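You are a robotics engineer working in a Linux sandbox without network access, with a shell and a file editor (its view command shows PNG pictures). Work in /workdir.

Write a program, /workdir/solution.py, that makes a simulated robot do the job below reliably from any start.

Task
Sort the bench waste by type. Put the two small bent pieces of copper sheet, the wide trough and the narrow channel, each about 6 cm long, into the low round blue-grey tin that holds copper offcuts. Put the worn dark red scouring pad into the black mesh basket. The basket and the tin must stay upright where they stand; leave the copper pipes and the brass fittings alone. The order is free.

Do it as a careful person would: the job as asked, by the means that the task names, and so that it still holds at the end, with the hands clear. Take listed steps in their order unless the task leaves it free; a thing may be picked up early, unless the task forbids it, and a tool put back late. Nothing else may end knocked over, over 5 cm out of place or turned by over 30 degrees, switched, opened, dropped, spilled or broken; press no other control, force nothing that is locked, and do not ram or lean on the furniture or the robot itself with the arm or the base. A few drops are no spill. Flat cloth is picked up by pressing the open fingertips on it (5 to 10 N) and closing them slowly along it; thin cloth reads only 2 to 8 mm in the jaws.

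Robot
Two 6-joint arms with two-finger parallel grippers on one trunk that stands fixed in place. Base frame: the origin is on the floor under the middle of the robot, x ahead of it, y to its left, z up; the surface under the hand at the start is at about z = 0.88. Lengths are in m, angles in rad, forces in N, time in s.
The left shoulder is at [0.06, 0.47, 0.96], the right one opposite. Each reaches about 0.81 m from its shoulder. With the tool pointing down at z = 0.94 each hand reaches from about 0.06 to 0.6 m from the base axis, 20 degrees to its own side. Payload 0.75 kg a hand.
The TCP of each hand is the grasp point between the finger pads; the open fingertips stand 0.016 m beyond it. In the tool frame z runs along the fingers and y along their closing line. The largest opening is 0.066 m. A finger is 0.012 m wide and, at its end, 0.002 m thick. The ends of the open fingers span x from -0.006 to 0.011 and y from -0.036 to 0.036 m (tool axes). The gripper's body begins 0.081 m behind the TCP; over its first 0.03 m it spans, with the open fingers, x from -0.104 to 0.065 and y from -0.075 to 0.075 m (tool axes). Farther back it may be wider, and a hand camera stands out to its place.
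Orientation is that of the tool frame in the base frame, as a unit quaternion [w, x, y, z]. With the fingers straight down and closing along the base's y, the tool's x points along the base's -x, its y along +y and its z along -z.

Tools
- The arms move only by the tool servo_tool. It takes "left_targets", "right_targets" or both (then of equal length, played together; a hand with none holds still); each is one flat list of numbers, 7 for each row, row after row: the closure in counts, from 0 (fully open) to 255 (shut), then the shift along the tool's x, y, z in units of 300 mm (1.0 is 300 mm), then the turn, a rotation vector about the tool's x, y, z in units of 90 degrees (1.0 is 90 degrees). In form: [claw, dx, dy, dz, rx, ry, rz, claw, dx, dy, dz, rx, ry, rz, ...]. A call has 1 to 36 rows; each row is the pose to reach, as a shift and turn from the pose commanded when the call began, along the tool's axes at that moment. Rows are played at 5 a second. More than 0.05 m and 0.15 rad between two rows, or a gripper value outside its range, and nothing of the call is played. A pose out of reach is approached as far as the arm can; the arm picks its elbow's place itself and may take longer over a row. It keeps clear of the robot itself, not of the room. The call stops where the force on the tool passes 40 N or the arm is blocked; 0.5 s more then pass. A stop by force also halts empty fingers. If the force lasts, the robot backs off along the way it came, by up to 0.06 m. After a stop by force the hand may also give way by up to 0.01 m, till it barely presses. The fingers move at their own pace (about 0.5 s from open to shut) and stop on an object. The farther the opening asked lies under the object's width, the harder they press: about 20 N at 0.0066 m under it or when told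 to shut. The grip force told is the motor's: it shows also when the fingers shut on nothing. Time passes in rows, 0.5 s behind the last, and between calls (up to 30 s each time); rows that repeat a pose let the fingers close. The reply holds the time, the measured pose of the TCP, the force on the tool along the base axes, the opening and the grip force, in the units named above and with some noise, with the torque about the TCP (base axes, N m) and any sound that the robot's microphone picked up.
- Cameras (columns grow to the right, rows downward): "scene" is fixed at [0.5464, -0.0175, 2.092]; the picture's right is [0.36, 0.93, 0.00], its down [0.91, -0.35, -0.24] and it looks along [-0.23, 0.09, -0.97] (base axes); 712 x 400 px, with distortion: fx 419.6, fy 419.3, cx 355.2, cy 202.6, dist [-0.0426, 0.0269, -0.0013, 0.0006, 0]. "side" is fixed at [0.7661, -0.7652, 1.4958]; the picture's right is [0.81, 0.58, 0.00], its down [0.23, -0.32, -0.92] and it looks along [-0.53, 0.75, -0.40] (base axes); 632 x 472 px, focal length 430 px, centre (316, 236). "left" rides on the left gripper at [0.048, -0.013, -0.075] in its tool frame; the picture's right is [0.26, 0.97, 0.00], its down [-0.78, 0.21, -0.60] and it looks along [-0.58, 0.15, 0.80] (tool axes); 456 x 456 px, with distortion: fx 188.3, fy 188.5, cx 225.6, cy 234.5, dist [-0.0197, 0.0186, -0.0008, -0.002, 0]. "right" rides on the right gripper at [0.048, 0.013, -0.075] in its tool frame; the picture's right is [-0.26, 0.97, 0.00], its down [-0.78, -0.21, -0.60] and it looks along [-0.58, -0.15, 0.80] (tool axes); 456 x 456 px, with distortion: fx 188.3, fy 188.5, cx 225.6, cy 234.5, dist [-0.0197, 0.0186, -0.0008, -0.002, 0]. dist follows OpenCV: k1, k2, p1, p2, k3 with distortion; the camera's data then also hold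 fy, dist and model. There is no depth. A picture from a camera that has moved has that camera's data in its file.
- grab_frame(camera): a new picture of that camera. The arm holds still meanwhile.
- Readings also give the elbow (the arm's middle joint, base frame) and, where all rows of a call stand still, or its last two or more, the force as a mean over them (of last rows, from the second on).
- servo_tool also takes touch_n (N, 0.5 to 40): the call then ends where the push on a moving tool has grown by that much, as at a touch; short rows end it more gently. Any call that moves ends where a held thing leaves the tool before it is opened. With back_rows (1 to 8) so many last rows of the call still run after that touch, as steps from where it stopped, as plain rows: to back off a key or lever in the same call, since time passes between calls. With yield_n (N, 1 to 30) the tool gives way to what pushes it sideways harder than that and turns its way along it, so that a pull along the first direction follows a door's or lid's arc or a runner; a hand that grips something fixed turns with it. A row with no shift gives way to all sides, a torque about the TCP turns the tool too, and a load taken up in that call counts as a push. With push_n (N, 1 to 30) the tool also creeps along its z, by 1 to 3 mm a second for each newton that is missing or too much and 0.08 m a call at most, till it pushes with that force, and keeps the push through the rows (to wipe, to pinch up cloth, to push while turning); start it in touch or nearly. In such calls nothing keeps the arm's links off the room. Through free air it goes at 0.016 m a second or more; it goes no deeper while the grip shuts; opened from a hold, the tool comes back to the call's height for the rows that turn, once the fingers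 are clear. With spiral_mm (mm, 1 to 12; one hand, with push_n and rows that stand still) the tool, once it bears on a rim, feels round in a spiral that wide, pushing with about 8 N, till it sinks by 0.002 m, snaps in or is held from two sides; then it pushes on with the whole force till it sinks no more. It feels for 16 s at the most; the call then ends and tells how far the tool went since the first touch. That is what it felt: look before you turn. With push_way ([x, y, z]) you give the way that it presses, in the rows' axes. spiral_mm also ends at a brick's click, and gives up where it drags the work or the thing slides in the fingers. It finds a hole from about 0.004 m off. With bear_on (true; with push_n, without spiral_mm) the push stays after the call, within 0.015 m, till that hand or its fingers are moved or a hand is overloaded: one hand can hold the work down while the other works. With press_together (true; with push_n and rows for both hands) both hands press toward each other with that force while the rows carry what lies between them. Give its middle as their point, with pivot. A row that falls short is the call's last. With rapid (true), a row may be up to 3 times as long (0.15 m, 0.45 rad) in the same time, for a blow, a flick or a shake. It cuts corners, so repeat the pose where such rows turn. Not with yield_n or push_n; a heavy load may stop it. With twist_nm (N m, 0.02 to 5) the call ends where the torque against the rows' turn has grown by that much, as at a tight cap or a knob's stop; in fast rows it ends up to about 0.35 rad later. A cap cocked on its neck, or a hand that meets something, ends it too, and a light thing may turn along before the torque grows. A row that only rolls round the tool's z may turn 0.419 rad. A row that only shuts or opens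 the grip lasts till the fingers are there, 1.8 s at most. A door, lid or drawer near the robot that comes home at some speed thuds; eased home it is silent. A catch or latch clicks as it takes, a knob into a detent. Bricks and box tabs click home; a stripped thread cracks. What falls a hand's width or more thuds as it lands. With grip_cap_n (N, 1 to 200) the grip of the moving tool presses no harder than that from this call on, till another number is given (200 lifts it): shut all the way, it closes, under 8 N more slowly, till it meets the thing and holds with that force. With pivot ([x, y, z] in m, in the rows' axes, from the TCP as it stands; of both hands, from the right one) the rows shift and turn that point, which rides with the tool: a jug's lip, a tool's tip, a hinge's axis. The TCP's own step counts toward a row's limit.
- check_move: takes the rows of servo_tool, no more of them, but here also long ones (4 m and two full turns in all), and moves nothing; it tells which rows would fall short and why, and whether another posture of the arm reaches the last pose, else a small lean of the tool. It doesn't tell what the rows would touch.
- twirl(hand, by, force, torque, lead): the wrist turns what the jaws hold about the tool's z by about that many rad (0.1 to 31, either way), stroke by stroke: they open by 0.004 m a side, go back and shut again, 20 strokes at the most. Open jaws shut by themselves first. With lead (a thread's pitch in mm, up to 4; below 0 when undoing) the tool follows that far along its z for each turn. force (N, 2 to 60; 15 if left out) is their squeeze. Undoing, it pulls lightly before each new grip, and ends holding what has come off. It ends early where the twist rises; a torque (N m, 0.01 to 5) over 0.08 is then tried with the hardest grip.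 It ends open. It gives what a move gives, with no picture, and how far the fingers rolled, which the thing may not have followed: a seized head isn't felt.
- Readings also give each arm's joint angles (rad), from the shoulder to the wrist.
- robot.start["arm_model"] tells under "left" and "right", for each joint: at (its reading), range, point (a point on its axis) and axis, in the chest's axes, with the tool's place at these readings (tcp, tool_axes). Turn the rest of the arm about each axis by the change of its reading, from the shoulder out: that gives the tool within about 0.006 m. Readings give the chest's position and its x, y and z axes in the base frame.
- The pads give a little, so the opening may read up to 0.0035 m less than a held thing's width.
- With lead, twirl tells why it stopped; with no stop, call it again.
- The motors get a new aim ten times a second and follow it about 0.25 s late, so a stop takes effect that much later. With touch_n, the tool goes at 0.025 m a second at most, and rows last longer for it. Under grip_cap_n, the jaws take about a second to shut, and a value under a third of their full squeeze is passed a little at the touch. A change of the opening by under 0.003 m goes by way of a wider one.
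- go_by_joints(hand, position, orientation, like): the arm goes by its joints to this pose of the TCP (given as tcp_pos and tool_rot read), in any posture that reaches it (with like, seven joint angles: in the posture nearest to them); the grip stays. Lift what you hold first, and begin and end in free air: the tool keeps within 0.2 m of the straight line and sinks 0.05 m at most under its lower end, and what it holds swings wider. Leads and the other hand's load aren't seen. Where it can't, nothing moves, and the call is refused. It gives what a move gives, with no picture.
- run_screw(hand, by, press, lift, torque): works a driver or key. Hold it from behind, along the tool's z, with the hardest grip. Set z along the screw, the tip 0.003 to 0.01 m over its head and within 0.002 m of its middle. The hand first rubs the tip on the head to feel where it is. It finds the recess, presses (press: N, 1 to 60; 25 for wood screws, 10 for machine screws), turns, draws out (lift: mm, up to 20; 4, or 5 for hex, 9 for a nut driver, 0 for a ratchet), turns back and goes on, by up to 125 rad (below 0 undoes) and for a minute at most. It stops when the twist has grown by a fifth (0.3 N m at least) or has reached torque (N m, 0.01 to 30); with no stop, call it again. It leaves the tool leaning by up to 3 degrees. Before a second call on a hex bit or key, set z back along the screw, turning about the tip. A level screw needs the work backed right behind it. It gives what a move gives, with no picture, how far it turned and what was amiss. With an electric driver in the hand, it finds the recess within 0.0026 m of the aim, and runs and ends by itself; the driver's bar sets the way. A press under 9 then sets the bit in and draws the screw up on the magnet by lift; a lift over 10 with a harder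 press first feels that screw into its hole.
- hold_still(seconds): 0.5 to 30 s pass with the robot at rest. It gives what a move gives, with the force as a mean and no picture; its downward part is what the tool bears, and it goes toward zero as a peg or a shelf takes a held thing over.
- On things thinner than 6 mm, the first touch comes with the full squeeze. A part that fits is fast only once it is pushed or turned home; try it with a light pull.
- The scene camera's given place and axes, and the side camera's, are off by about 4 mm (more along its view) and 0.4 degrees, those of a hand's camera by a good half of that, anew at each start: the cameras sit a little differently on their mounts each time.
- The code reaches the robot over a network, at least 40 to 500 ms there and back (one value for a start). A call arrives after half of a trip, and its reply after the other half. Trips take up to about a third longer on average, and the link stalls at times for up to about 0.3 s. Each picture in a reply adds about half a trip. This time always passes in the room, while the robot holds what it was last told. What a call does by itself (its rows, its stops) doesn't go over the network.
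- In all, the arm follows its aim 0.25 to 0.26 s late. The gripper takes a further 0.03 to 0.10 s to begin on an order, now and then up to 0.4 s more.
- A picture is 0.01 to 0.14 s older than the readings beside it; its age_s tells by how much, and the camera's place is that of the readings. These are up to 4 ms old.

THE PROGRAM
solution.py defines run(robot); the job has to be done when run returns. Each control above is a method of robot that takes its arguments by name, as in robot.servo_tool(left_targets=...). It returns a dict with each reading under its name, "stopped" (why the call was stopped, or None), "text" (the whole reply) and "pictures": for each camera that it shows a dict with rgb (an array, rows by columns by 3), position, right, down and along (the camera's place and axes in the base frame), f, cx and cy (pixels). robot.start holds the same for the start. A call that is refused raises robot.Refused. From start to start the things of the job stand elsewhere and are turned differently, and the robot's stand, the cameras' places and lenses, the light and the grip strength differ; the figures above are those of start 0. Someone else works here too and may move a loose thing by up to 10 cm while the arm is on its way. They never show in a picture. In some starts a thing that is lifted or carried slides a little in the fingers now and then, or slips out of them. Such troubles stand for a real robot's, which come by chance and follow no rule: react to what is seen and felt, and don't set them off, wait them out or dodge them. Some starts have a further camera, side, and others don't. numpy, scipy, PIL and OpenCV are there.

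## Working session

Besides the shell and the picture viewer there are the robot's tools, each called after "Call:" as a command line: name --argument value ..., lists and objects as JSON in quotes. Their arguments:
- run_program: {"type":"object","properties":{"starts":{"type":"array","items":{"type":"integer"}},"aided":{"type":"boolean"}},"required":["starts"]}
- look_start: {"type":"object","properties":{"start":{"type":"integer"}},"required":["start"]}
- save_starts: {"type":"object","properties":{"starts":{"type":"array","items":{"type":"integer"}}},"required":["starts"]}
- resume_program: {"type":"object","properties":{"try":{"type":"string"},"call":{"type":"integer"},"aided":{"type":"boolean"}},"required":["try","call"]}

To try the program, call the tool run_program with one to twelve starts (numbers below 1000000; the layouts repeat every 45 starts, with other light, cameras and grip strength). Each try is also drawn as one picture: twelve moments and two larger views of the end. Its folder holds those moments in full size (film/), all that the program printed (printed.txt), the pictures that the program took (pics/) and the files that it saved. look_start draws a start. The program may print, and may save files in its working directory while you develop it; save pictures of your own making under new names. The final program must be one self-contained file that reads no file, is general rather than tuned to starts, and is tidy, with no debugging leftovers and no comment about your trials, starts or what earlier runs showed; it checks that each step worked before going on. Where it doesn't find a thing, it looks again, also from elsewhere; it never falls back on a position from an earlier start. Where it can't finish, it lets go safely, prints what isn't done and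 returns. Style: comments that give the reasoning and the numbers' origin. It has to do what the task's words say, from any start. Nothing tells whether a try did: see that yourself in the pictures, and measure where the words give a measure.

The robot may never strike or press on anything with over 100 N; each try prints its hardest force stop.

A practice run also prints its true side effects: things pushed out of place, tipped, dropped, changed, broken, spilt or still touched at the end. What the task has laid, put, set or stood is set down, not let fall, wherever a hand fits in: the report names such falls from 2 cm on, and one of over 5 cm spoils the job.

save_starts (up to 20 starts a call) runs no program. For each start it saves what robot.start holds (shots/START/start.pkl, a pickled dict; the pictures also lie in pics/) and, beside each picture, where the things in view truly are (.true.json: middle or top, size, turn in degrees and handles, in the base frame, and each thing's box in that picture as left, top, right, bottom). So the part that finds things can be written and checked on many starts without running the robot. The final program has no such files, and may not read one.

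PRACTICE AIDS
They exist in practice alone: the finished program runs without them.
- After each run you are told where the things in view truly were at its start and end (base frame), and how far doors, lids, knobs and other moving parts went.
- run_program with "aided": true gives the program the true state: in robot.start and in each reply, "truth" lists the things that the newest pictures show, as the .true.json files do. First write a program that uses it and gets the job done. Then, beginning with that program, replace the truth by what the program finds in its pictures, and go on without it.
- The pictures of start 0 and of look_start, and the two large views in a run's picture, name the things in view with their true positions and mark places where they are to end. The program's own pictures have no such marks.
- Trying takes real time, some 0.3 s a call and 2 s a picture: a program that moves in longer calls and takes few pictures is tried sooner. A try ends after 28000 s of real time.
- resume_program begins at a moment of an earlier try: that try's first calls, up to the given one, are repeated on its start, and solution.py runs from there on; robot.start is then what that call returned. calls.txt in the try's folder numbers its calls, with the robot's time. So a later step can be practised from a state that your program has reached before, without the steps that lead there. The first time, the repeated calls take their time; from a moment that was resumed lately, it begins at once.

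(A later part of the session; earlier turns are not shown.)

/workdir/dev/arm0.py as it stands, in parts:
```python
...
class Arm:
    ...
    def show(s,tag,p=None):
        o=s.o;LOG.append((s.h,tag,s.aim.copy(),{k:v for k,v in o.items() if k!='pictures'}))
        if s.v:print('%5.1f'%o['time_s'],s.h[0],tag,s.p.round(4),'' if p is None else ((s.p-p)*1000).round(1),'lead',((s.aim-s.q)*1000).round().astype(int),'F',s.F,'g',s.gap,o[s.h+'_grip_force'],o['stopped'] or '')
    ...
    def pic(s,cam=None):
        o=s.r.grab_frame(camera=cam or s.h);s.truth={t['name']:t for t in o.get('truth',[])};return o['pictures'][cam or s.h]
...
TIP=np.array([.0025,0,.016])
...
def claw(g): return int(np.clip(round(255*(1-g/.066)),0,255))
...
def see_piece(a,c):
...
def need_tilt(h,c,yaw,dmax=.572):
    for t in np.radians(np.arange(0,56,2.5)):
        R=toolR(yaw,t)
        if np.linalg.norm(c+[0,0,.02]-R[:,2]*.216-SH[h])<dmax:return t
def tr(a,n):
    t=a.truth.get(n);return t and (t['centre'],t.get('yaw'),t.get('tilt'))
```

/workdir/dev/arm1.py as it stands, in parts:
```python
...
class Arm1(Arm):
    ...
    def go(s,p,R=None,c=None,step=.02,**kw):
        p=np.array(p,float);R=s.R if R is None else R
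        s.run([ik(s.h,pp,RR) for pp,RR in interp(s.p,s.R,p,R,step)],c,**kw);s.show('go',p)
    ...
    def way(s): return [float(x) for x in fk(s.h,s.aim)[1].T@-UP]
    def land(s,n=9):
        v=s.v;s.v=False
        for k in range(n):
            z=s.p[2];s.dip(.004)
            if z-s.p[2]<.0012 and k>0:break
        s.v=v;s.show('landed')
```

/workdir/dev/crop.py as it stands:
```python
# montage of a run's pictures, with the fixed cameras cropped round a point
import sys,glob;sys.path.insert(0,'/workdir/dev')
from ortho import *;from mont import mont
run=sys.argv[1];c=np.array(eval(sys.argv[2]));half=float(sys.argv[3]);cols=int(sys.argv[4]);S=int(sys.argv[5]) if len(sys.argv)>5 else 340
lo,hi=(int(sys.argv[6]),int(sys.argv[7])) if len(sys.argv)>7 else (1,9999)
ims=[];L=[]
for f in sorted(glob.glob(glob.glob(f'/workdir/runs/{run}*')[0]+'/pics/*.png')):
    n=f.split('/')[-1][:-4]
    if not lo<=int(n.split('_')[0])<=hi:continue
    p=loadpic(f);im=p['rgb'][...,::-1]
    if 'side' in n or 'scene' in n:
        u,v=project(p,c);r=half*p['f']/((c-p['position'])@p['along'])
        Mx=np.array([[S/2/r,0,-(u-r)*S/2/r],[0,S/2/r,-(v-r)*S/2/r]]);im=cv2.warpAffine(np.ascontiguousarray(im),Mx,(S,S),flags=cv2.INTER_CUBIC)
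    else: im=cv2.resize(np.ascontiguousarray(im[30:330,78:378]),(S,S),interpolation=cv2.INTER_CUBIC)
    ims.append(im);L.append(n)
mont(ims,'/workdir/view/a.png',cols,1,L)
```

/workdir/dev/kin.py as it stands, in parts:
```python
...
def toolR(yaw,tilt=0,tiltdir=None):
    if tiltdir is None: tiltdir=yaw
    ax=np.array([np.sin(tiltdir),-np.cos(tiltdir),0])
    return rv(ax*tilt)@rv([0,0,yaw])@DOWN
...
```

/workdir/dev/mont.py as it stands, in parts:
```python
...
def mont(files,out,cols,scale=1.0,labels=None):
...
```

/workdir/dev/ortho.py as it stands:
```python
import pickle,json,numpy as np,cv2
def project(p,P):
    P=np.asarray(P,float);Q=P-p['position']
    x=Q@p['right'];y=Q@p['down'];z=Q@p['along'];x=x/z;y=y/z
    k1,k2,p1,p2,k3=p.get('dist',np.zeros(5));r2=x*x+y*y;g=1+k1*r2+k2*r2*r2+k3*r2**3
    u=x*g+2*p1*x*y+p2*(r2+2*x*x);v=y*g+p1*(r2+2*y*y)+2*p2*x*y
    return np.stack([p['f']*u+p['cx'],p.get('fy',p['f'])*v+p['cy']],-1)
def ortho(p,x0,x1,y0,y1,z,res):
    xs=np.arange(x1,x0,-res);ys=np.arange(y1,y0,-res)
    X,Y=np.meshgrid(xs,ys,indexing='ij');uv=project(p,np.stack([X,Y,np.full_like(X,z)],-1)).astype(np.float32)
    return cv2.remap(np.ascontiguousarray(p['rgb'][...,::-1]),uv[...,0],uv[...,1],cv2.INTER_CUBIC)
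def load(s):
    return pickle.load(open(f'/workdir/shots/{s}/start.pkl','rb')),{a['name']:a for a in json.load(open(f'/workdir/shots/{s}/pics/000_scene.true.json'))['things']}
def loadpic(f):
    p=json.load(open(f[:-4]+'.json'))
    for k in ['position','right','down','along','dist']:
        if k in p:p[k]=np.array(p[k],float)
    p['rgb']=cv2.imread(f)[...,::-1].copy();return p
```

View /workdir/view/a.png

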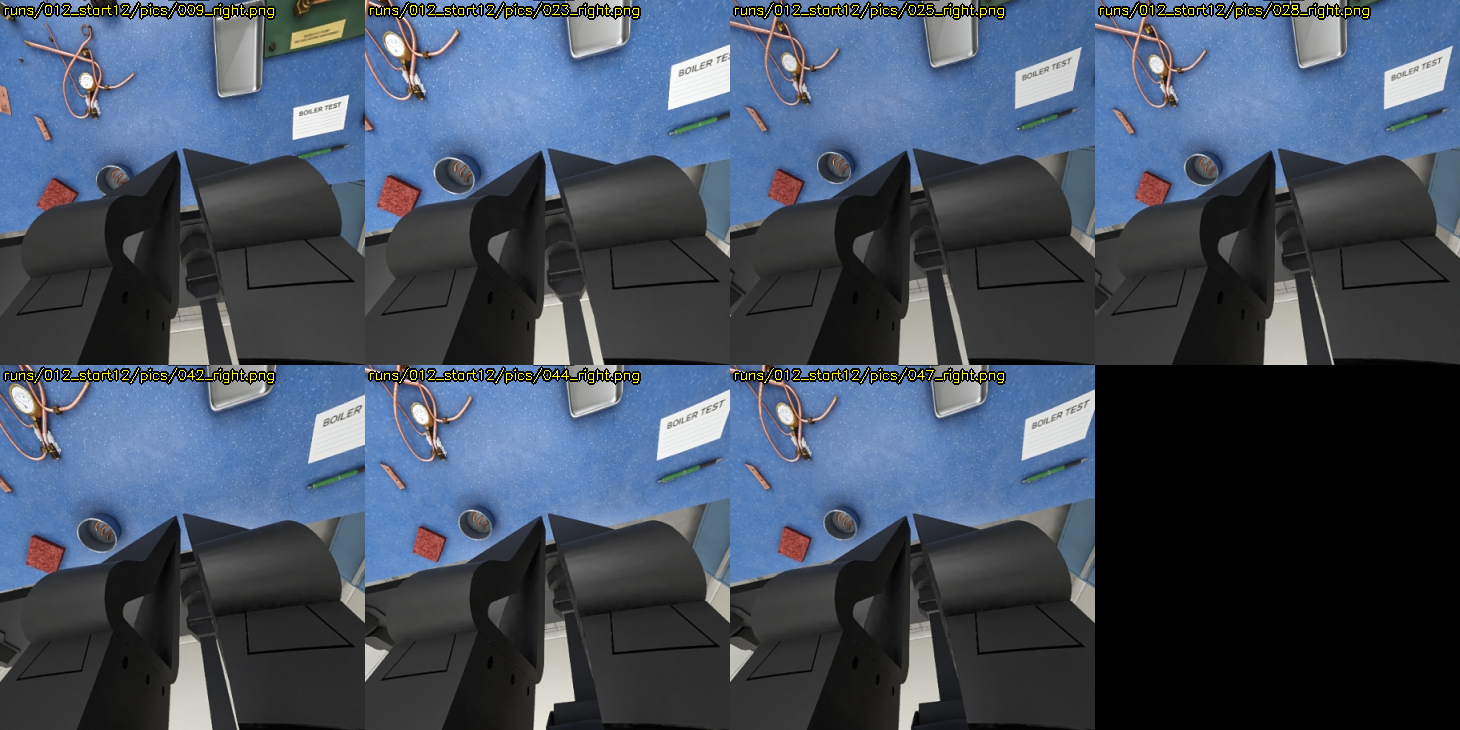

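```bash
cd /workdir; ls runs/012_start12; cut -c1-250 runs/012_start12/calls.txt | head -40; cat runs/012_start12/printed.txt | tail -20; cat runs/012_start12/pics/009_right.json | tr -d '\n ' | cut -c1-600
```

```text
calls.txt
f1.pkl
f2.pkl
film
film.png
log.txt
pics
printed.txt
solution.py
1 5.6 s servo_tool
2 5.8 s grab_frame
3 8.9 s servo_tool
4 9.1 s grab_frame
5 10.2 s servo_tool
6 10.4 s grab_frame
7 11.5 s servo_tool
8 11.7 s grab_frame
9 12.8 s servo_tool
10 13.8 s servo_tool
11 14.7 s servo_tool
12 15.6 s servo_tool
13 16.5 s servo_tool
14 17.6 s servo_tool
15 18.6 s servo_tool
16 19.5 s servo_tool
17 20.4 s servo_tool
18 21.3 s servo_tool
19 24.3 s servo_tool
20 24.5 s grab_frame
21 26.1 s servo_tool
22 26.4 s grab_frame
23 26.7 s grab_frame
24 27.8 s servo_tool
25 28.0 s grab_frame
26 29.1 s servo_tool
27 30.0 s servo_tool
28 30.9 s servo_tool
29 31.9 s servo_tool
30 32.8 s servo_tool
31 33.7 s servo_tool
32 34.7 s servo_tool
33 35.6 s servo_tool
34 36.6 s servo_tool
35 37.5 s servo_tool
36 38.4 s servo_tool
37 38.6 s grab_frame
38 40.4 s servo_tool
39 40.6 s grab_frame
40 40.9 s grab_frame
Traceback (most recent call last):
  File "solution.py", line 19, in run
    a.go(a.p+[*d,0],Rz(turn)@a.R,step=.004,push_n=2,push_way=a.way());a.show('dragged');a.pic()
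    ~~~~^^^^^^^^^^^^^^^^^^^^^^^^^^^^^^^^^^^^^^^^^^^^^^^^^^^^^^^^^^^^^
  File "/workdir/dev/arm1.py", line 28, in go
    s.run([ik(s.h,pp,RR) for pp,RR in interp(s.p,s.R,p,R,step)],c,**kw);s.show('go',p)
    ~~~~~^^^^^^^^^^^^^^^^^^^^^^^^^^^^^^^^^^^^^^^^^^^^^^^^^^^^^^^^^^^^^^
  File "/workdir/dev/arm1.py", line 14, in run
    dq=q-q0;lo,hi=band(s.h,q)
       ~^~~
TypeError: unsupported operand type(s) for -: 'NoneType' and 'float'
{"position":[0.4461,-0.4559,1.2874],"right":[-0.066,-0.9976,-0.0199],"down":[-0.9431,0.0559,0.3277],"along":[-0.3259,0.0405,-0.9446],"f":188.3,"cx":225.6,"cy":234.5,"fy":188.5,"dist":[-0.0197,0.0186,-0.0008,-0.002,0],"model":"radial","age_s":0.03}
```

```bash
cd /workdir; cat > solution.py <<'E'
import sys
sys.path.insert(0,'/workdir/dev')
from arm1 import *
def run(robot):
    a=Arm1(robot,'right');a.v=True
    s=robot.start['pictures']['side'];p=np.array([.42,-.45,1.2]);v=p-s['position'];yaw=np.arctan2(v[1],v[0])
    a.go(p,toolR(yaw,.3,0),c=claw(.028),hold=3);print(a.q,a.o['text'])
    a.go(p,toolR(yaw-np.pi/2,.3,0),hold=3);print(a.q,a.o['text'])
    for k in range(4):
        a.go([.4,-.3,1.0],toolR(.5));print(a.q,a.o['text'])
E
```

```text
(no output)
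```

Call:
run_program --starts '[12]' --aided true

```text
start 12: the program ran to its end; ended at 13 s after 6 calls; force stops 0; side effects: none; picture: runs/013_start12/film.png
truly, at the start (base frame, m): copper trough middle [0.582, -0.071, 0.884], turned -82.0 degrees; scrap tin middle [0.364, -0.281, 0.903], turned 113.0 degrees; copper channel middle [0.513, -0.135, 0.884], turned 169.0 degrees; scouring pad middle [0.332, -0.097, 0.886]; waste paper basket middle [0.404, 0.268, 1.025], turned -84.0 degrees; wire brush middle [0.31, 0.57, 0.9], turned -88.0 degrees; pipe offcut middle [0.348, -0.288, 0.887], turned 113.0 degrees; pipe offcut middle [0.363, -0.281, 0.887], turned 113.0 degrees; pipe offcut middle [0.379, -0.274, 0.887], turned 113.0 degrees; copper boiler plate middle [0.549, 0.51, 0.883], turned -90.0 degrees; steel parts tray middle [0.59, -0.61, 0.891], turned 0.0 degrees; steel cab side middle [0.547, 0.68, 0.881], turned -90.0 degrees; pressure gauge middle [0.602, -0.267, 0.89], turned -89.0 degrees; bent copper pipe middle [0.61, -0.333, 0.887], turned -90.0 degrees; pen middle [0.35, -0.83, 0.885], turned -85.0 degrees; timer dial middle [0.671, 0.536, 0.918], turned to 0.0 degrees (shut 0.0, open 120.0)
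truly, at the end (base frame, m): copper trough middle [0.582, -0.071, 0.884], turned -82.0 degrees; scrap tin middle [0.364, -0.281, 0.903], turned 113.0 degrees; copper channel middle [0.513, -0.135, 0.884], turned 169.0 degrees; scouring pad middle [0.332, -0.097, 0.886]; waste paper basket middle [0.404, 0.268, 1.025], turned -84.0 degrees; wire brush middle [0.31, 0.57, 0.9], turned -88.0 degrees; pipe offcut middle [0.348, -0.288, 0.887], turned 113.0 degrees; pipe offcut middle [0.363, -0.281, 0.887], turned 113.0 degrees; pipe offcut middle [0.379, -0.274, 0.887], turned 113.0 degrees; copper boiler plate middle [0.549, 0.51, 0.883], turned -90.0 degrees; union nut on the bent pipe middle [0.575, -0.314, 0.885], turned -90.0 degrees; steel parts tray middle [0.59, -0.61, 0.891], turned 0.0 degrees; union nut on the gauge pipe middle [0.533, -0.256, 0.886], turned -89.0 degrees; bent copper pipe middle [0.61, -0.333, 0.887], turned -90.0 degrees; pressure gauge middle [0.602, -0.267, 0.89], turned -89.0 degrees; thick copper pipe middle [0.594, -0.245, 0.887], turned -90.0 degrees
truly, parts that move: timer dial turns from 0 (shut) to 120 (open) degrees: 0 at the start, 0 to 0 on the way, 0 at the end
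```

```bash
cd /workdir; cut -c1-300 runs/013_start12/log.txt | grep -v '^left' | head -90
```

```text
  6.1 r go [ 0.422  -0.4499  1.2013] [2.  0.1 1.3] lead [  3   2 -13  -4 -11   5] F [-13.0, -1.9, -16.0] g 0.0279 0.0 
[ 0.0640684  -0.0988969   1.232494   -0.01573664  1.69692961  2.12074171] time_s: 6.1
right_tcp_pos: [0.422, -0.4499, 1.2013]
right_tool_rot: [0.078, 0.847, 0.508, 0.134]
right_ft_force: [-13.0, -1.9, -16.0]
right_mean force: [-13.64, -2.11, -14.05]
right_ft_torque: [0.08, 0.07, 0.06]
right_finger_gap: 0.0279
right_grip_force: 0.0
right_joint angles: [0.065, -0.098, 0.0, 1.232, -0.014, 1.696, 2.119]
right_elbow: [0.0891, -0.4631, 1.261]
right joints allow a turn about the tool's z of: [0.873, -5.061]
chest position: [-0.0, -0.0001, 0.9599]
chest axes: [[1.0, 0.0, 0.0], [0.0, 1.0, 0.0], [0.0, 0.0, 1.0]]
  9.1 r go [ 0.4208 -0.4511  1.2009] [ 0.8 -1.1  0.9] lead [ 3 -1 -2 -4  3  5] F [3.9, -0.2, 5.1] g 0.0279 0.1 
[ 0.06197093 -0.09855441  1.2320262  -0.01758511  1.70415707  3.00606293] time_s: 9.1
right_tcp_pos: [0.4208, -0.4511, 1.2009]
right_tool_rot: [0.014, 0.984, 0.095, 0.151]
right_ft_force: [3.9, -0.2, 5.1]
right_ft_torque: [-0.24, -0.17, 0.49]
right_finger_gap: 0.0279
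right_grip_force: 0.1
right_joint angles: [0.063, -0.098, 0.0, 1.232, -0.019, 1.703, 3.007]
right_elbow: [0.0891, -0.4631, 1.261]
right hand out of reach, approached as far as the arm can: row 11 (row 11: joint 6 at its end (1 is at the shoulder); short by 0.003 m and 0.122 rad)
right joints allow a turn about the tool's z of: [0.0, -6.109]
chest position: [-0.0, -0.0001, 0.9599]
chest axes: [[1.0, 0.0, 0.0], [0.0, 1.0, 0.0], [0.0, 0.0, 1.0]]
 10.0 r go [ 0.4208 -0.4512  1.2007] [  20.8 -151.2  200.7] lead [  3   2  10   4 -11  -5] F [3.0, -0.3, 5.2] g 0.0279 0.2 
[ 0.06314913 -0.09896351  1.23326376 -0.02023743  1.70326103  3.00851663] time_s: 10.0
right_tcp_pos: [0.4208, -0.4512, 1.2007]
right_tool_rot: [0.015, 0.984, 0.094, 0.151]
right_ft_force: [3.0, -0.3, 5.2]
right_ft_torque: [-0.26, -0.1, 0.56]
right_finger_gap: 0.0279
right_grip_force: 0.2
right_joint angles: [0.063, -0.098, 0.0, 1.232, -0.019, 1.703, 3.007]
right_elbow: [0.0891, -0.4631, 1.261]
right hand out of reach, approached as far as the arm can: row 1 (row 1: joint 6 at its end (1 is at the shoulder); short by 0.007 m and 0.105 rad)
right joints allow a turn about the tool's z of: [0.0, -6.109]
chest position: [-0.0, -0.0001, 0.9599]
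chest axes: [[1.0, 0.0, 0.0], [0.0, 1.0, 0.0], [0.0, 0.0, 1.0]]
 11.0 r go [ 0.4208 -0.452   1.2005] [  20.8 -152.   200.5] lead [  3   2  10   4 -11  -5] F [3.5, -0.9, 6.8] g 0.0279 0.1 
[ 0.05964095 -0.09792765  1.23238868 -0.01787337  1.70506907  3.00969526] time_s: 11.0
right_tcp_pos: [0.4208, -0.452, 1.2005]
right_tool_rot: [0.014, 0.984, 0.092, 0.15]
right_ft_force: [3.5, -0.9, 6.8]
right_ft_torque: [-0.25, -0.11, 0.52]
right_finger_gap: 0.0279
right_grip_force: 0.1
right_joint angles: [0.059, -0.098, 0.0, 1.232, -0.017, 1.703, 3.007]
right_elbow: [0.0891, -0.4631, 1.261]
right hand out of reach, approached as far as the arm can: row 1 (row 1: joint 6 at its end (1 is at the shoulder); short by 0.006 m and 0.105 rad)
right joints allow a turn about the tool's z of: [0.0, -6.109]
chest position: [-0.0, -0.0001, 0.9599]
chest axes: [[1.0, 0.0, 0.0], [0.0, 1.0, 0.0], [0.0, 0.0, 1.0]]
 11.9 r go [ 0.4209 -0.4532  1.1998] [  20.9 -153.2  199.8] lead [  3   2  10   4 -11  -5] F [7.6, -0.3, 10.4] g 0.0279 0.0 
[ 0.05460554 -0.09718029  1.23360516 -0.014765    1.7053731   3.00775873] time_s: 11.9
right_tcp_pos: [0.4209, -0.4532, 1.1998]
right_tool_rot: [0.013, 0.985, 0.091, 0.149]
right_ft_force: [7.6, -0.3, 10.4]
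right_ft_torque: [-0.2, -0.03, 0.45]
right_finger_gap: 0.0279
right_grip_force: 0.0
right_joint angles: [0.056, -0.098, 0.0, 1.234, -0.016, 1.703, 3.007]
right_elbow: [0.0891, -0.4631, 1.261]
right hand out of reach, approached as far as the arm can: row 1 (row 1: joint 6 at its end (1 is at the shoulder); short by 0.007 m and 0.105 rad)
right joints allow a turn about the tool's z of: [0.0, -6.109]
chest position: [-0.0, -0.0001, 0.9599]
chest axes: [[1.0, 0.0, 0.0], [0.0, 1.0, 0.0], [0.0, 0.0, 1.0]]
 12.9 r go [ 0.421  -0.4544  1.1978] [  21.  -154.4  197.8] lead [  3   2  10   4 -11  -5] F [9.3, 0.2, 13.0] g 0.0279 0.1 
[ 0.05112625 -0.0972781   1.24021532 -0.01448972  1.70273926  3.00845041] time_s: 12.9
right_tcp_pos: [0.421, -0.4544, 1.1978]
right_tool_rot: [0.013, 0.985, 0.089, 0.147]
right_ft_force: [9.3, 0.2, 13.0]
right_ft_torque: [-0.24, 0.36, 0.48]
right_finger_gap: 0.0279
right_grip_force: 0.1
right_joint angles: [0.051, -0.098, 0.0, 1.241, -0.014, 1.702, 3.007]
right_elbow: [0.0891, -0.4631, 1.261]
right hand out of reach, approached as far as the arm can: row 1 (row 1: joint 6 at its end (1 is at the shoulder); short by 0.007 m and 0.105 rad)
right joints allow a turn about the tool's z of: [0.0, -6.109]
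chest position: [-0.0, -0.0001, 0.9599]
chest axes: [[1.0, 0.0, 0.0], [0.0, 1.0, 0.0], [0.0, 0.0, 1.0]]
```

```bash
cd /workdir; cat > dev/tab.py <<'E'
import sys;sys.path.insert(0,'/workdir/dev')
from ortho import *;from kin import *
for s in range(35):
    st,T=load(s);o='%2d'%s
    for n in ['copper trough','copper channel','scouring pad','scrap tin','waste paper basket']:
        if n not in T:o+=' | -';continue
        c=np.array(T[n]['centre']);o+=' | %.2f %5.2f R%.2f L%.2f'%(c[0],c[1],np.hypot(*(c-SH['right'])[:2]),np.hypot(*(c-SH['left'])[:2]))
    print(o)
E
python3 dev/tab.py; python3 - <<'E'
import sys;sys.path.insert(0,'/workdir/dev')
from ortho import *;from mont import mont
ims=[]
for s in [0,1,4,8,12,13,15,22,27,28,30,33]:
    st,T=load(s);ims.append(ortho(st['pictures']['scene'],0.0,0.85,-.65,.7,.885,.0028))
mont(ims,'/workdir/view/a.png',3,1,[str(s) for s in [0,1,4,8,12,13,15,22,27,28,30,33]])
E
```

```text
 0 | 0.50 -0.04 R0.62 L0.68 | 0.57 -0.17 R0.59 L0.82 | 0.33 -0.09 R0.46 L0.63 | 0.37 -0.27 R0.37 L0.81 | 0.42  0.16 R0.72 L0.48
 1 | 0.60 -0.07 R0.68 L0.76 | 0.53 -0.06 R0.62 L0.71 | 0.29 -0.14 R0.41 L0.65 | 0.37 -0.34 R0.34 L0.86 | 0.42  0.14 R0.70 L0.49
 2 | 0.51  0.04 R0.68 L0.62 | 0.51 -0.04 R0.63 L0.68 | 0.30 -0.04 R0.49 L0.56 | 0.40 -0.33 R0.37 L0.87 | 0.43  0.23 R0.79 L0.44
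 3 | 0.48 -0.04 R0.60 L0.66 | 0.48 -0.13 R0.55 L0.73 | 0.26 -0.06 R0.45 L0.57 | 0.29 -0.22 R0.34 L0.73 | 0.36  0.23 R0.76 L0.39
 4 | 0.55  0.10 R0.75 L0.62 | 0.53  0.01 R0.67 L0.66 | 0.34  0.05 R0.59 L0.51 | 0.37 -0.14 R0.45 L0.69 | 0.44  0.29 R0.85 L0.42
 5 | 0.58 -0.09 R0.64 L0.77 | 0.52 -0.12 R0.58 L0.75 | 0.31 -0.04 R0.49 L0.57 | 0.36 -0.33 R0.33 L0.86 | 0.38  0.24 R0.78 L0.39
 6 | 0.49 -0.11 R0.56 L0.73 | 0.55 -0.23 R0.55 L0.86 | 0.28 -0.16 R0.37 L0.67 | 0.27 -0.43 R0.22 L0.92 | 0.45  0.17 R0.75 L0.49
 7 | 0.53 -0.03 R0.64 L0.69 | 0.56 -0.13 R0.60 L0.78 | 0.40 -0.07 R0.53 L0.64 | 0.25 -0.24 R0.30 L0.74 | 0.38  0.23 R0.77 L0.40
 8 | 0.47 -0.09 R0.56 L0.69 | 0.47 -0.18 R0.50 L0.77 | 0.35 -0.04 R0.52 L0.58 | 0.29 -0.38 R0.25 L0.88 | 0.36  0.23 R0.76 L0.39
 9 | 0.54 -0.03 R0.65 L0.69 | 0.54 -0.14 R0.58 L0.78 | 0.44 -0.02 R0.59 L0.62 | 0.33 -0.13 R0.43 L0.66 | 0.41  0.26 R0.81 L0.40
10 | 0.48  0.05 R0.67 L0.59 | 0.51 -0.05 R0.61 L0.69 | 0.36  0.03 R0.59 L0.53 | 0.30 -0.22 R0.35 L0.73 | 0.39  0.28 R0.82 L0.38
11 | 0.53 -0.00 R0.66 L0.67 | 0.57 -0.08 R0.64 L0.75 | 0.28 -0.04 R0.48 L0.56 | 0.31 -0.17 R0.39 L0.69 | 0.42  0.21 R0.77 L0.45
12 | 0.58 -0.07 R0.66 L0.75 | 0.51 -0.14 R0.56 L0.76 | 0.33 -0.10 R0.46 L0.63 | 0.36 -0.28 R0.36 L0.81 | 0.40  0.27 R0.81 L0.40
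13 | 0.61 -0.01 R0.72 L0.73 | 0.58 -0.09 R0.64 L0.76 | 0.49 -0.09 R0.58 L0.70 | 0.39 -0.22 R0.41 L0.76 | 0.46  0.20 R0.78 L0.48
14 | 0.51 -0.05 R0.61 L0.69 | 0.46  0.02 R0.64 L0.60 | 0.31  0.02 R0.55 L0.51 | 0.26 -0.24 R0.30 L0.74 | 0.38  0.26 R0.79 L0.39
15 | 0.49 -0.07 R0.58 L0.69 | 0.55 -0.16 R0.58 L0.80 | 0.29 -0.12 R0.42 L0.63 | 0.39 -0.28 R0.39 L0.82 | 0.39  0.17 R0.72 L0.44
16 | 0.46 -0.04 R0.59 L0.65 | 0.55 -0.09 R0.62 L0.74 | 0.25 -0.16 R0.37 L0.66 | 0.33 -0.30 R0.32 L0.82 | 0.38  0.23 R0.77 L0.39
17 | 0.50 -0.01 R0.64 L0.65 | 0.48 -0.15 R0.53 L0.75 | 0.39 -0.13 R0.47 L0.68 | 0.29 -0.37 R0.25 L0.87 | 0.41  0.20 R0.75 L0.45
18 | 0.59 -0.14 R0.62 L0.81 | 0.57 -0.07 R0.65 L0.74 | 0.49 -0.09 R0.57 L0.71 | 0.37 -0.28 R0.37 L0.81 | 0.50  0.16 R0.77 L0.54
19 | 0.58 -0.07 R0.66 L0.75 | 0.66 -0.20 R0.66 L0.89 | 0.43 -0.09 R0.53 L0.67 | 0.42 -0.30 R0.39 L0.85 | 0.47  0.18 R0.77 L0.51
20 | 0.60 -0.17 R0.62 L0.84 | 0.53 -0.17 R0.56 L0.79 | 0.39 -0.14 R0.46 L0.69 | 0.35 -0.28 R0.34 L0.80 | 0.49  0.13 R0.73 L0.55
21 | 0.55 -0.17 R0.57 L0.81 | 0.50 -0.09 R0.59 L0.71 | 0.28 -0.16 R0.38 L0.67 | 0.37 -0.35 R0.33 L0.87 | 0.42  0.11 R0.68 L0.51
22 | 0.57  0.21 R0.85 L0.58 | 0.59  0.07 R0.76 L0.66 | 0.38  0.17 R0.72 L0.44 | 0.43 -0.14 R0.49 L0.72 | 0.46  0.48 R1.03 L0.40
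23 | 0.56 -0.04 R0.66 L0.71 | 0.54 -0.13 R0.59 L0.76 | 0.40  0.03 R0.60 L0.56 | 0.37 -0.30 R0.36 L0.83 | 0.38  0.26 R0.80 L0.39
24 | 0.51 -0.02 R0.64 L0.66 | 0.55 -0.10 R0.61 L0.75 | 0.32 -0.15 R0.41 L0.67 | 0.34 -0.37 R0.30 L0.88 | 0.43  0.19 R0.76 L0.47
25 | 0.60 -0.07 R0.68 L0.76 | 0.52 -0.04 R0.63 L0.69 | 0.32 -0.11 R0.44 L0.64 | 0.35 -0.26 R0.35 L0.79 | 0.40  0.21 R0.76 L0.42
26 | 0.48  0.01 R0.64 L0.62 | 0.50 -0.08 R0.59 L0.71 | 0.36  0.03 R0.58 L0.53 | 0.36 -0.26 R0.37 L0.79 | 0.40  0.28 R0.82 L0.39
27 | 0.51 -0.10 R0.58 L0.73 | 0.47 -0.19 R0.49 L0.78 | 0.27 -0.20 R0.35 L0.70 | 0.29 -0.39 R0.25 L0.89 | 0.32  0.11 R0.63 L0.44
28 | 0.53  0.11 R0.75 L0.59 | 0.48  0.03 R0.65 L0.61 | 0.27  0.06 R0.57 L0.46 | 0.37 -0.19 R0.42 L0.73 | 0.35  0.33 R0.85 L0.32
29 | 0.54  0.02 R0.68 L0.66 | 0.53 -0.07 R0.62 L0.72 | 0.28 -0.02 R0.50 L0.54 | 0.30 -0.23 R0.34 L0.74 | 0.43  0.29 R0.85 L0.41
30 | 0.55 -0.14 R0.59 L0.78 | 0.55 -0.20 R0.56 L0.83 | 0.41 -0.17 R0.46 L0.73 | 0.43 -0.30 R0.41 L0.86 | 0.43  0.09 R0.67 L0.53
31 | 0.48 -0.12 R0.55 L0.73 | 0.56 -0.18 R0.58 L0.82 | 0.36 -0.21 R0.40 L0.74 | 0.30 -0.40 R0.26 L0.90 | 0.40  0.18 R0.73 L0.44
32 | 0.59 -0.07 R0.66 L0.76 | 0.52 -0.12 R0.58 L0.75 | 0.43 -0.09 R0.53 L0.67 | 0.38 -0.28 R0.37 L0.81 | 0.43  0.16 R0.73 L0.48
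33 | 0.53 -0.00 R0.66 L0.67 | 0.54 -0.08 R0.62 L0.73 | 0.33  0.01 R0.55 L0.53 | 0.32 -0.29 R0.32 L0.81 | 0.42  0.25 R0.80 L0.43
34 | 0.56 -0.01 R0.67 L0.69 | 0.48 -0.01 R0.62 L0.64 | 0.37 -0.04 R0.53 L0.59 | 0.37 -0.29 R0.35 L0.82 | 0.39  0.25 R0.79 L0.40
```

View /workdir/view/a.png

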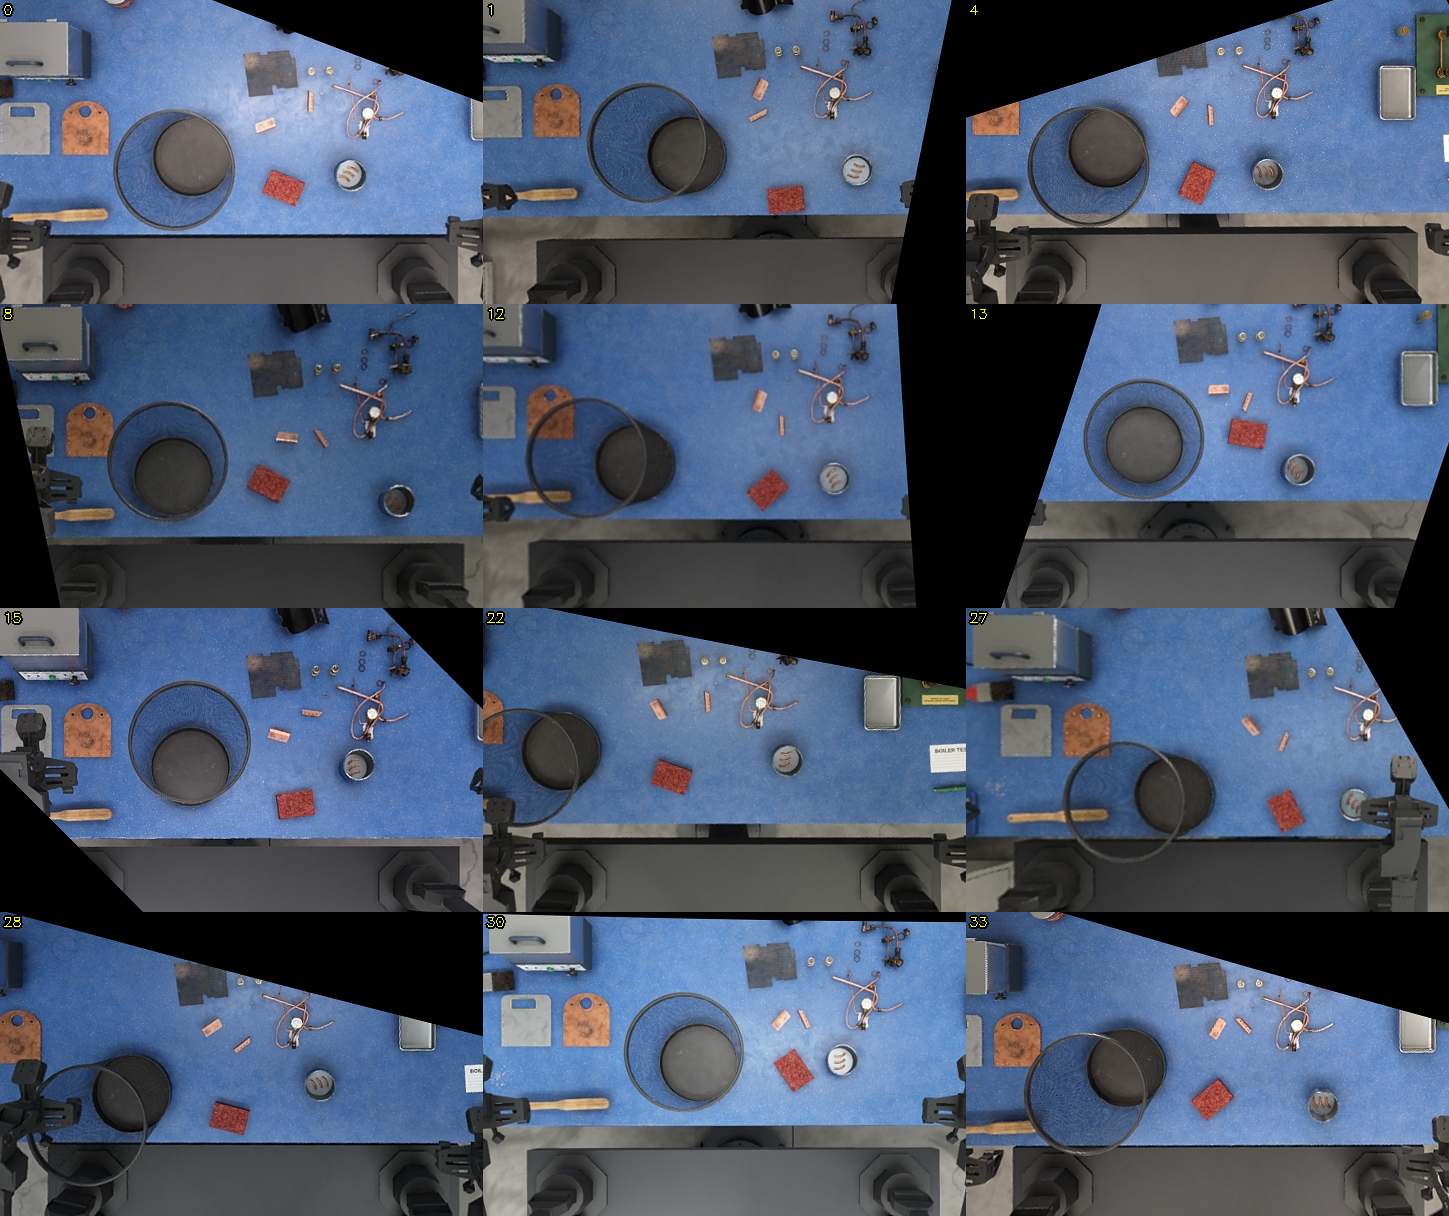

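```bash
cd /workdir; cat > solution.py <<'E'
import sys
sys.path.insert(0,'/workdir/dev')
from arm1 import *
EDGE=np.array([.008,0,.016])
def run(robot):
    a=Arm1(robot,'right');T={t['name']:t for t in robot.start['truth']};a.v=False
    a.go([.4,-.3,1.03],toolR(.5))
    for n in ['copper channel','copper trough','scouring pad']:
      for d,turn in [((-.03,-.03),0),((-.02,.03),0),((.04,0),.5)]:
        print('==',n,d,turn)
        c=np.array((getattr(a,'truth',{}).get(n) or T[n])['centre']);c[2]=.88;r=c-SH['right'];yaw=np.arctan2(r[1],r[0])
        R=toolR(yaw,max(.1,need_tilt('right',c+[0,0,.03],yaw)));pad='pad' in n;back=-.03*r/np.linalg.norm(r)*[1,1,0]
        a.go(c+back+[0,0,.06]-R@TIP,R,c=claw(.035 if pad else .003))
        if pad:a.pic()
        else:c=see_piece(a,c)[0]
        c[2]=.892 if pad else .88
        print(a.truth.get(n,{}).get('corners') or tr(a,n))
        a.go(c+[0,0,.018]-R@EDGE,R);a.land(5 if pad else 9);a.show('landed');p0=a.p.copy()
        a.go(a.p+[*d,0],Rz(turn)@a.R,step=.004,push_n=2,push_way=a.way());a.show('dragged');print(a.F,a.o['stopped'],(a.p-p0).round(3));a.pic()
        a.go(a.p+back+[0,0,.08]);a.pic();print(a.truth.get(n,{}).get('corners') or tr(a,n))
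E
```

```text
(no output)
```

Call:
run_program --starts '[12]' --aided true

```text
start 12: the program ran to its end; ended at 119 s after 105 calls; force stops 0; side effects: none; picture: runs/014_start12/film.png
truly, at the start (base frame, m): copper trough middle [0.582, -0.071, 0.884], turned -82.0 degrees; scrap tin middle [0.364, -0.281, 0.903], turned 113.0 degrees; copper channel middle [0.513, -0.135, 0.884], turned 169.0 degrees; scouring pad middle [0.332, -0.097, 0.886]; waste paper basket middle [0.404, 0.268, 1.025], turned -84.0 degrees; wire brush middle [0.31, 0.57, 0.9], turned -88.0 degrees; pipe offcut middle [0.348, -0.288, 0.887], turned 113.0 degrees; pipe offcut middle [0.363, -0.281, 0.887], turned 113.0 degrees; pipe offcut middle [0.379, -0.274, 0.887], turned 113.0 degrees; copper boiler plate middle [0.549, 0.51, 0.883], turned -90.0 degrees; steel parts tray middle [0.59, -0.61, 0.891], turned 0.0 degrees; steel cab side middle [0.547, 0.68, 0.881], turned -90.0 degrees; pressure gauge middle [0.602, -0.267, 0.89], turned -89.0 degrees; bent copper pipe middle [0.61, -0.333, 0.887], turned -90.0 degrees; pen middle [0.35, -0.83, 0.885], turned -85.0 degrees; timer dial middle [0.671, 0.536, 0.918], turned to 0.0 degrees (shut 0.0, open 120.0)
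truly, at the end (base frame, m): copper trough middle [0.564, -0.065, 0.884], turned -73.0 degrees; scrap tin middle [0.364, -0.281, 0.903], turned 113.0 degrees; copper channel middle [0.511, -0.141, 0.884], turned 176.0 degrees; scouring pad middle [0.324, -0.106, 0.886]; waste paper basket middle [0.404, 0.268, 1.025], turned -84.0 degrees; pipe offcut middle [0.379, -0.274, 0.887], turned 113.0 degrees; pipe offcut middle [0.348, -0.288, 0.887], turned 113.0 degrees; wire brush middle [0.31, 0.57, 0.9], turned -88.0 degrees; pressure gauge middle [0.602, -0.267, 0.89], turned -89.0 degrees; thick copper pipe middle [0.594, -0.245, 0.887], turned -90.0 degrees; thin copper pipe middle [0.62, -0.251, 0.882], turned -90.0 degrees; bent copper pipe middle [0.61, -0.333, 0.887], turned -90.0 degrees; copper boiler plate middle [0.549, 0.51, 0.883], turned -90.0 degrees; valve adjuster middle [0.706, -0.12, 0.909], turned to 0.0 degrees (shut -180.0, open 180.0); safety valve middle [0.706, -0.12, 0.894], turned -90.0 degrees; valve adjuster middle [0.708, -0.17, 0.909], turned to -0.0 degrees (shut -180.0, open 180.0)
truly, parts that move: timer dial turns from 0 (shut) to 120 (open) degrees: 0 at the start, 0 to 0 on the way, 0 at the end; valve adjuster turns from -180 (shut) to 180 (open) degrees: -0 at the start, -0 to -0 on the way, 0 at the end; valve adjuster turns from -180 (shut) to 180 (open) degrees: 0 at the start, 0 to 0 on the way, 0 at the end; valve adjuster turns from -180 (shut) to 180 (open) degrees: -0 at the start, -0 to -0 on the way, -0 at the end; valve spindle slides from 0 (shut) to 2 (open) mm: -0 at the start, -0 to -0 on the way, -0 at the end
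```

```bash
cd /workdir; cut -c1-300 runs/014_start12/log.txt; python3 dev/crop.py 014 "[0.5,-0.1,0.88]" 0.1 9 170
```

```text
== copper channel (-0.03, -0.03) 0
  piece seen [ 0.5057 -0.1359  0.88  ] 0.055 0.0152
([0.513, -0.135, 0.884], 169.0, 1)
[18.1, 14.1, 7.6] None [-0.027 -0.026  0.   ]
([0.491, -0.161, 0.884], 171.0, 1)
== copper channel (-0.02, 0.03) 0
  piece seen [ 0.4821 -0.1615  0.88  ] 0.053 0.0152
([0.491, -0.161, 0.884], 171.0, 1)
[-10.6, -15.4, 5.2] None [-0.012  0.023 -0.   ]
([0.475, -0.137, 0.884], 172.0, 1)
== copper channel (0.04, 0) 0.5
  piece seen [ 0.4673 -0.1375  0.88  ] 0.0547 0.0154
([0.475, -0.137, 0.884], 172.0, 1)
[-24.9, -13.1, 8.8] None [0.037 0.006 0.   ]
([0.511, -0.141, 0.884], 176.0, 1)
== copper trough (-0.03, -0.03) 0
  piece seen [ 0.5778 -0.0771  0.88  ] 0.0582 0.0367
([0.582, -0.071, 0.884], -82.0, 27)
[18.4, 15.8, 6.5] None [-0.027 -0.025 -0.003]
([0.559, -0.093, 0.884], -79.0, 27)
== copper trough (-0.02, 0.03) 0
  piece seen [ 0.5507 -0.0961  0.88  ] 0.0548 0.0343
([0.559, -0.093, 0.884], -79.0, 27)
[-17.7, -19.0, 6.5] None [-0.01   0.026 -0.001]
([0.54, -0.063, 0.884], -79.0, 27)
== copper trough (0.04, 0) 0.5
  piece seen [ 0.5344 -0.0678  0.88  ] 0.0566 0.0349
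([0.54, -0.063, 0.884], -79.0, 27)
[-25.8, -14.5, 8.9] None [ 0.04   0.006 -0.002]
([0.564, -0.065, 0.884], -73.0, 27)
== scouring pad (-0.03, -0.03) 0
[[0.39, -0.111, 0.886], [0.324, -0.038, 0.886], [0.274, -0.083, 0.886], [0.34, -0.156, 0.886]]
[13.6, 14.7, 7.0] None [-0.025 -0.028 -0.005]
[[0.362, -0.142, 0.886], [0.293, -0.071, 0.886], [0.244, -0.118, 0.886], [0.312, -0.189, 0.886]]
== scouring pad (-0.02, 0.03) 0
[[0.362, -0.142, 0.886], [0.293, -0.071, 0.886], [0.244, -0.118, 0.886], [0.312, -0.189, 0.886]]
[-4.9, -17.9, 6.6] None [-0.015  0.026 -0.006]
[[0.346, -0.112, 0.886], [0.273, -0.046, 0.886], [0.227, -0.097, 0.886], [0.3, -0.163, 0.886]]
== scouring pad (0.04, 0) 0.5
[[0.346, -0.112, 0.886], [0.273, -0.046, 0.886], [0.227, -0.097, 0.886], [0.3, -0.163, 0.886]]
[-15.9, -12.2, 8.0] None [ 0.034  0.006 -0.005]
[[0.38, -0.085, 0.886], [0.285, -0.061, 0.886], [0.268, -0.127, 0.886], [0.364, -0.151, 0.886]]
```

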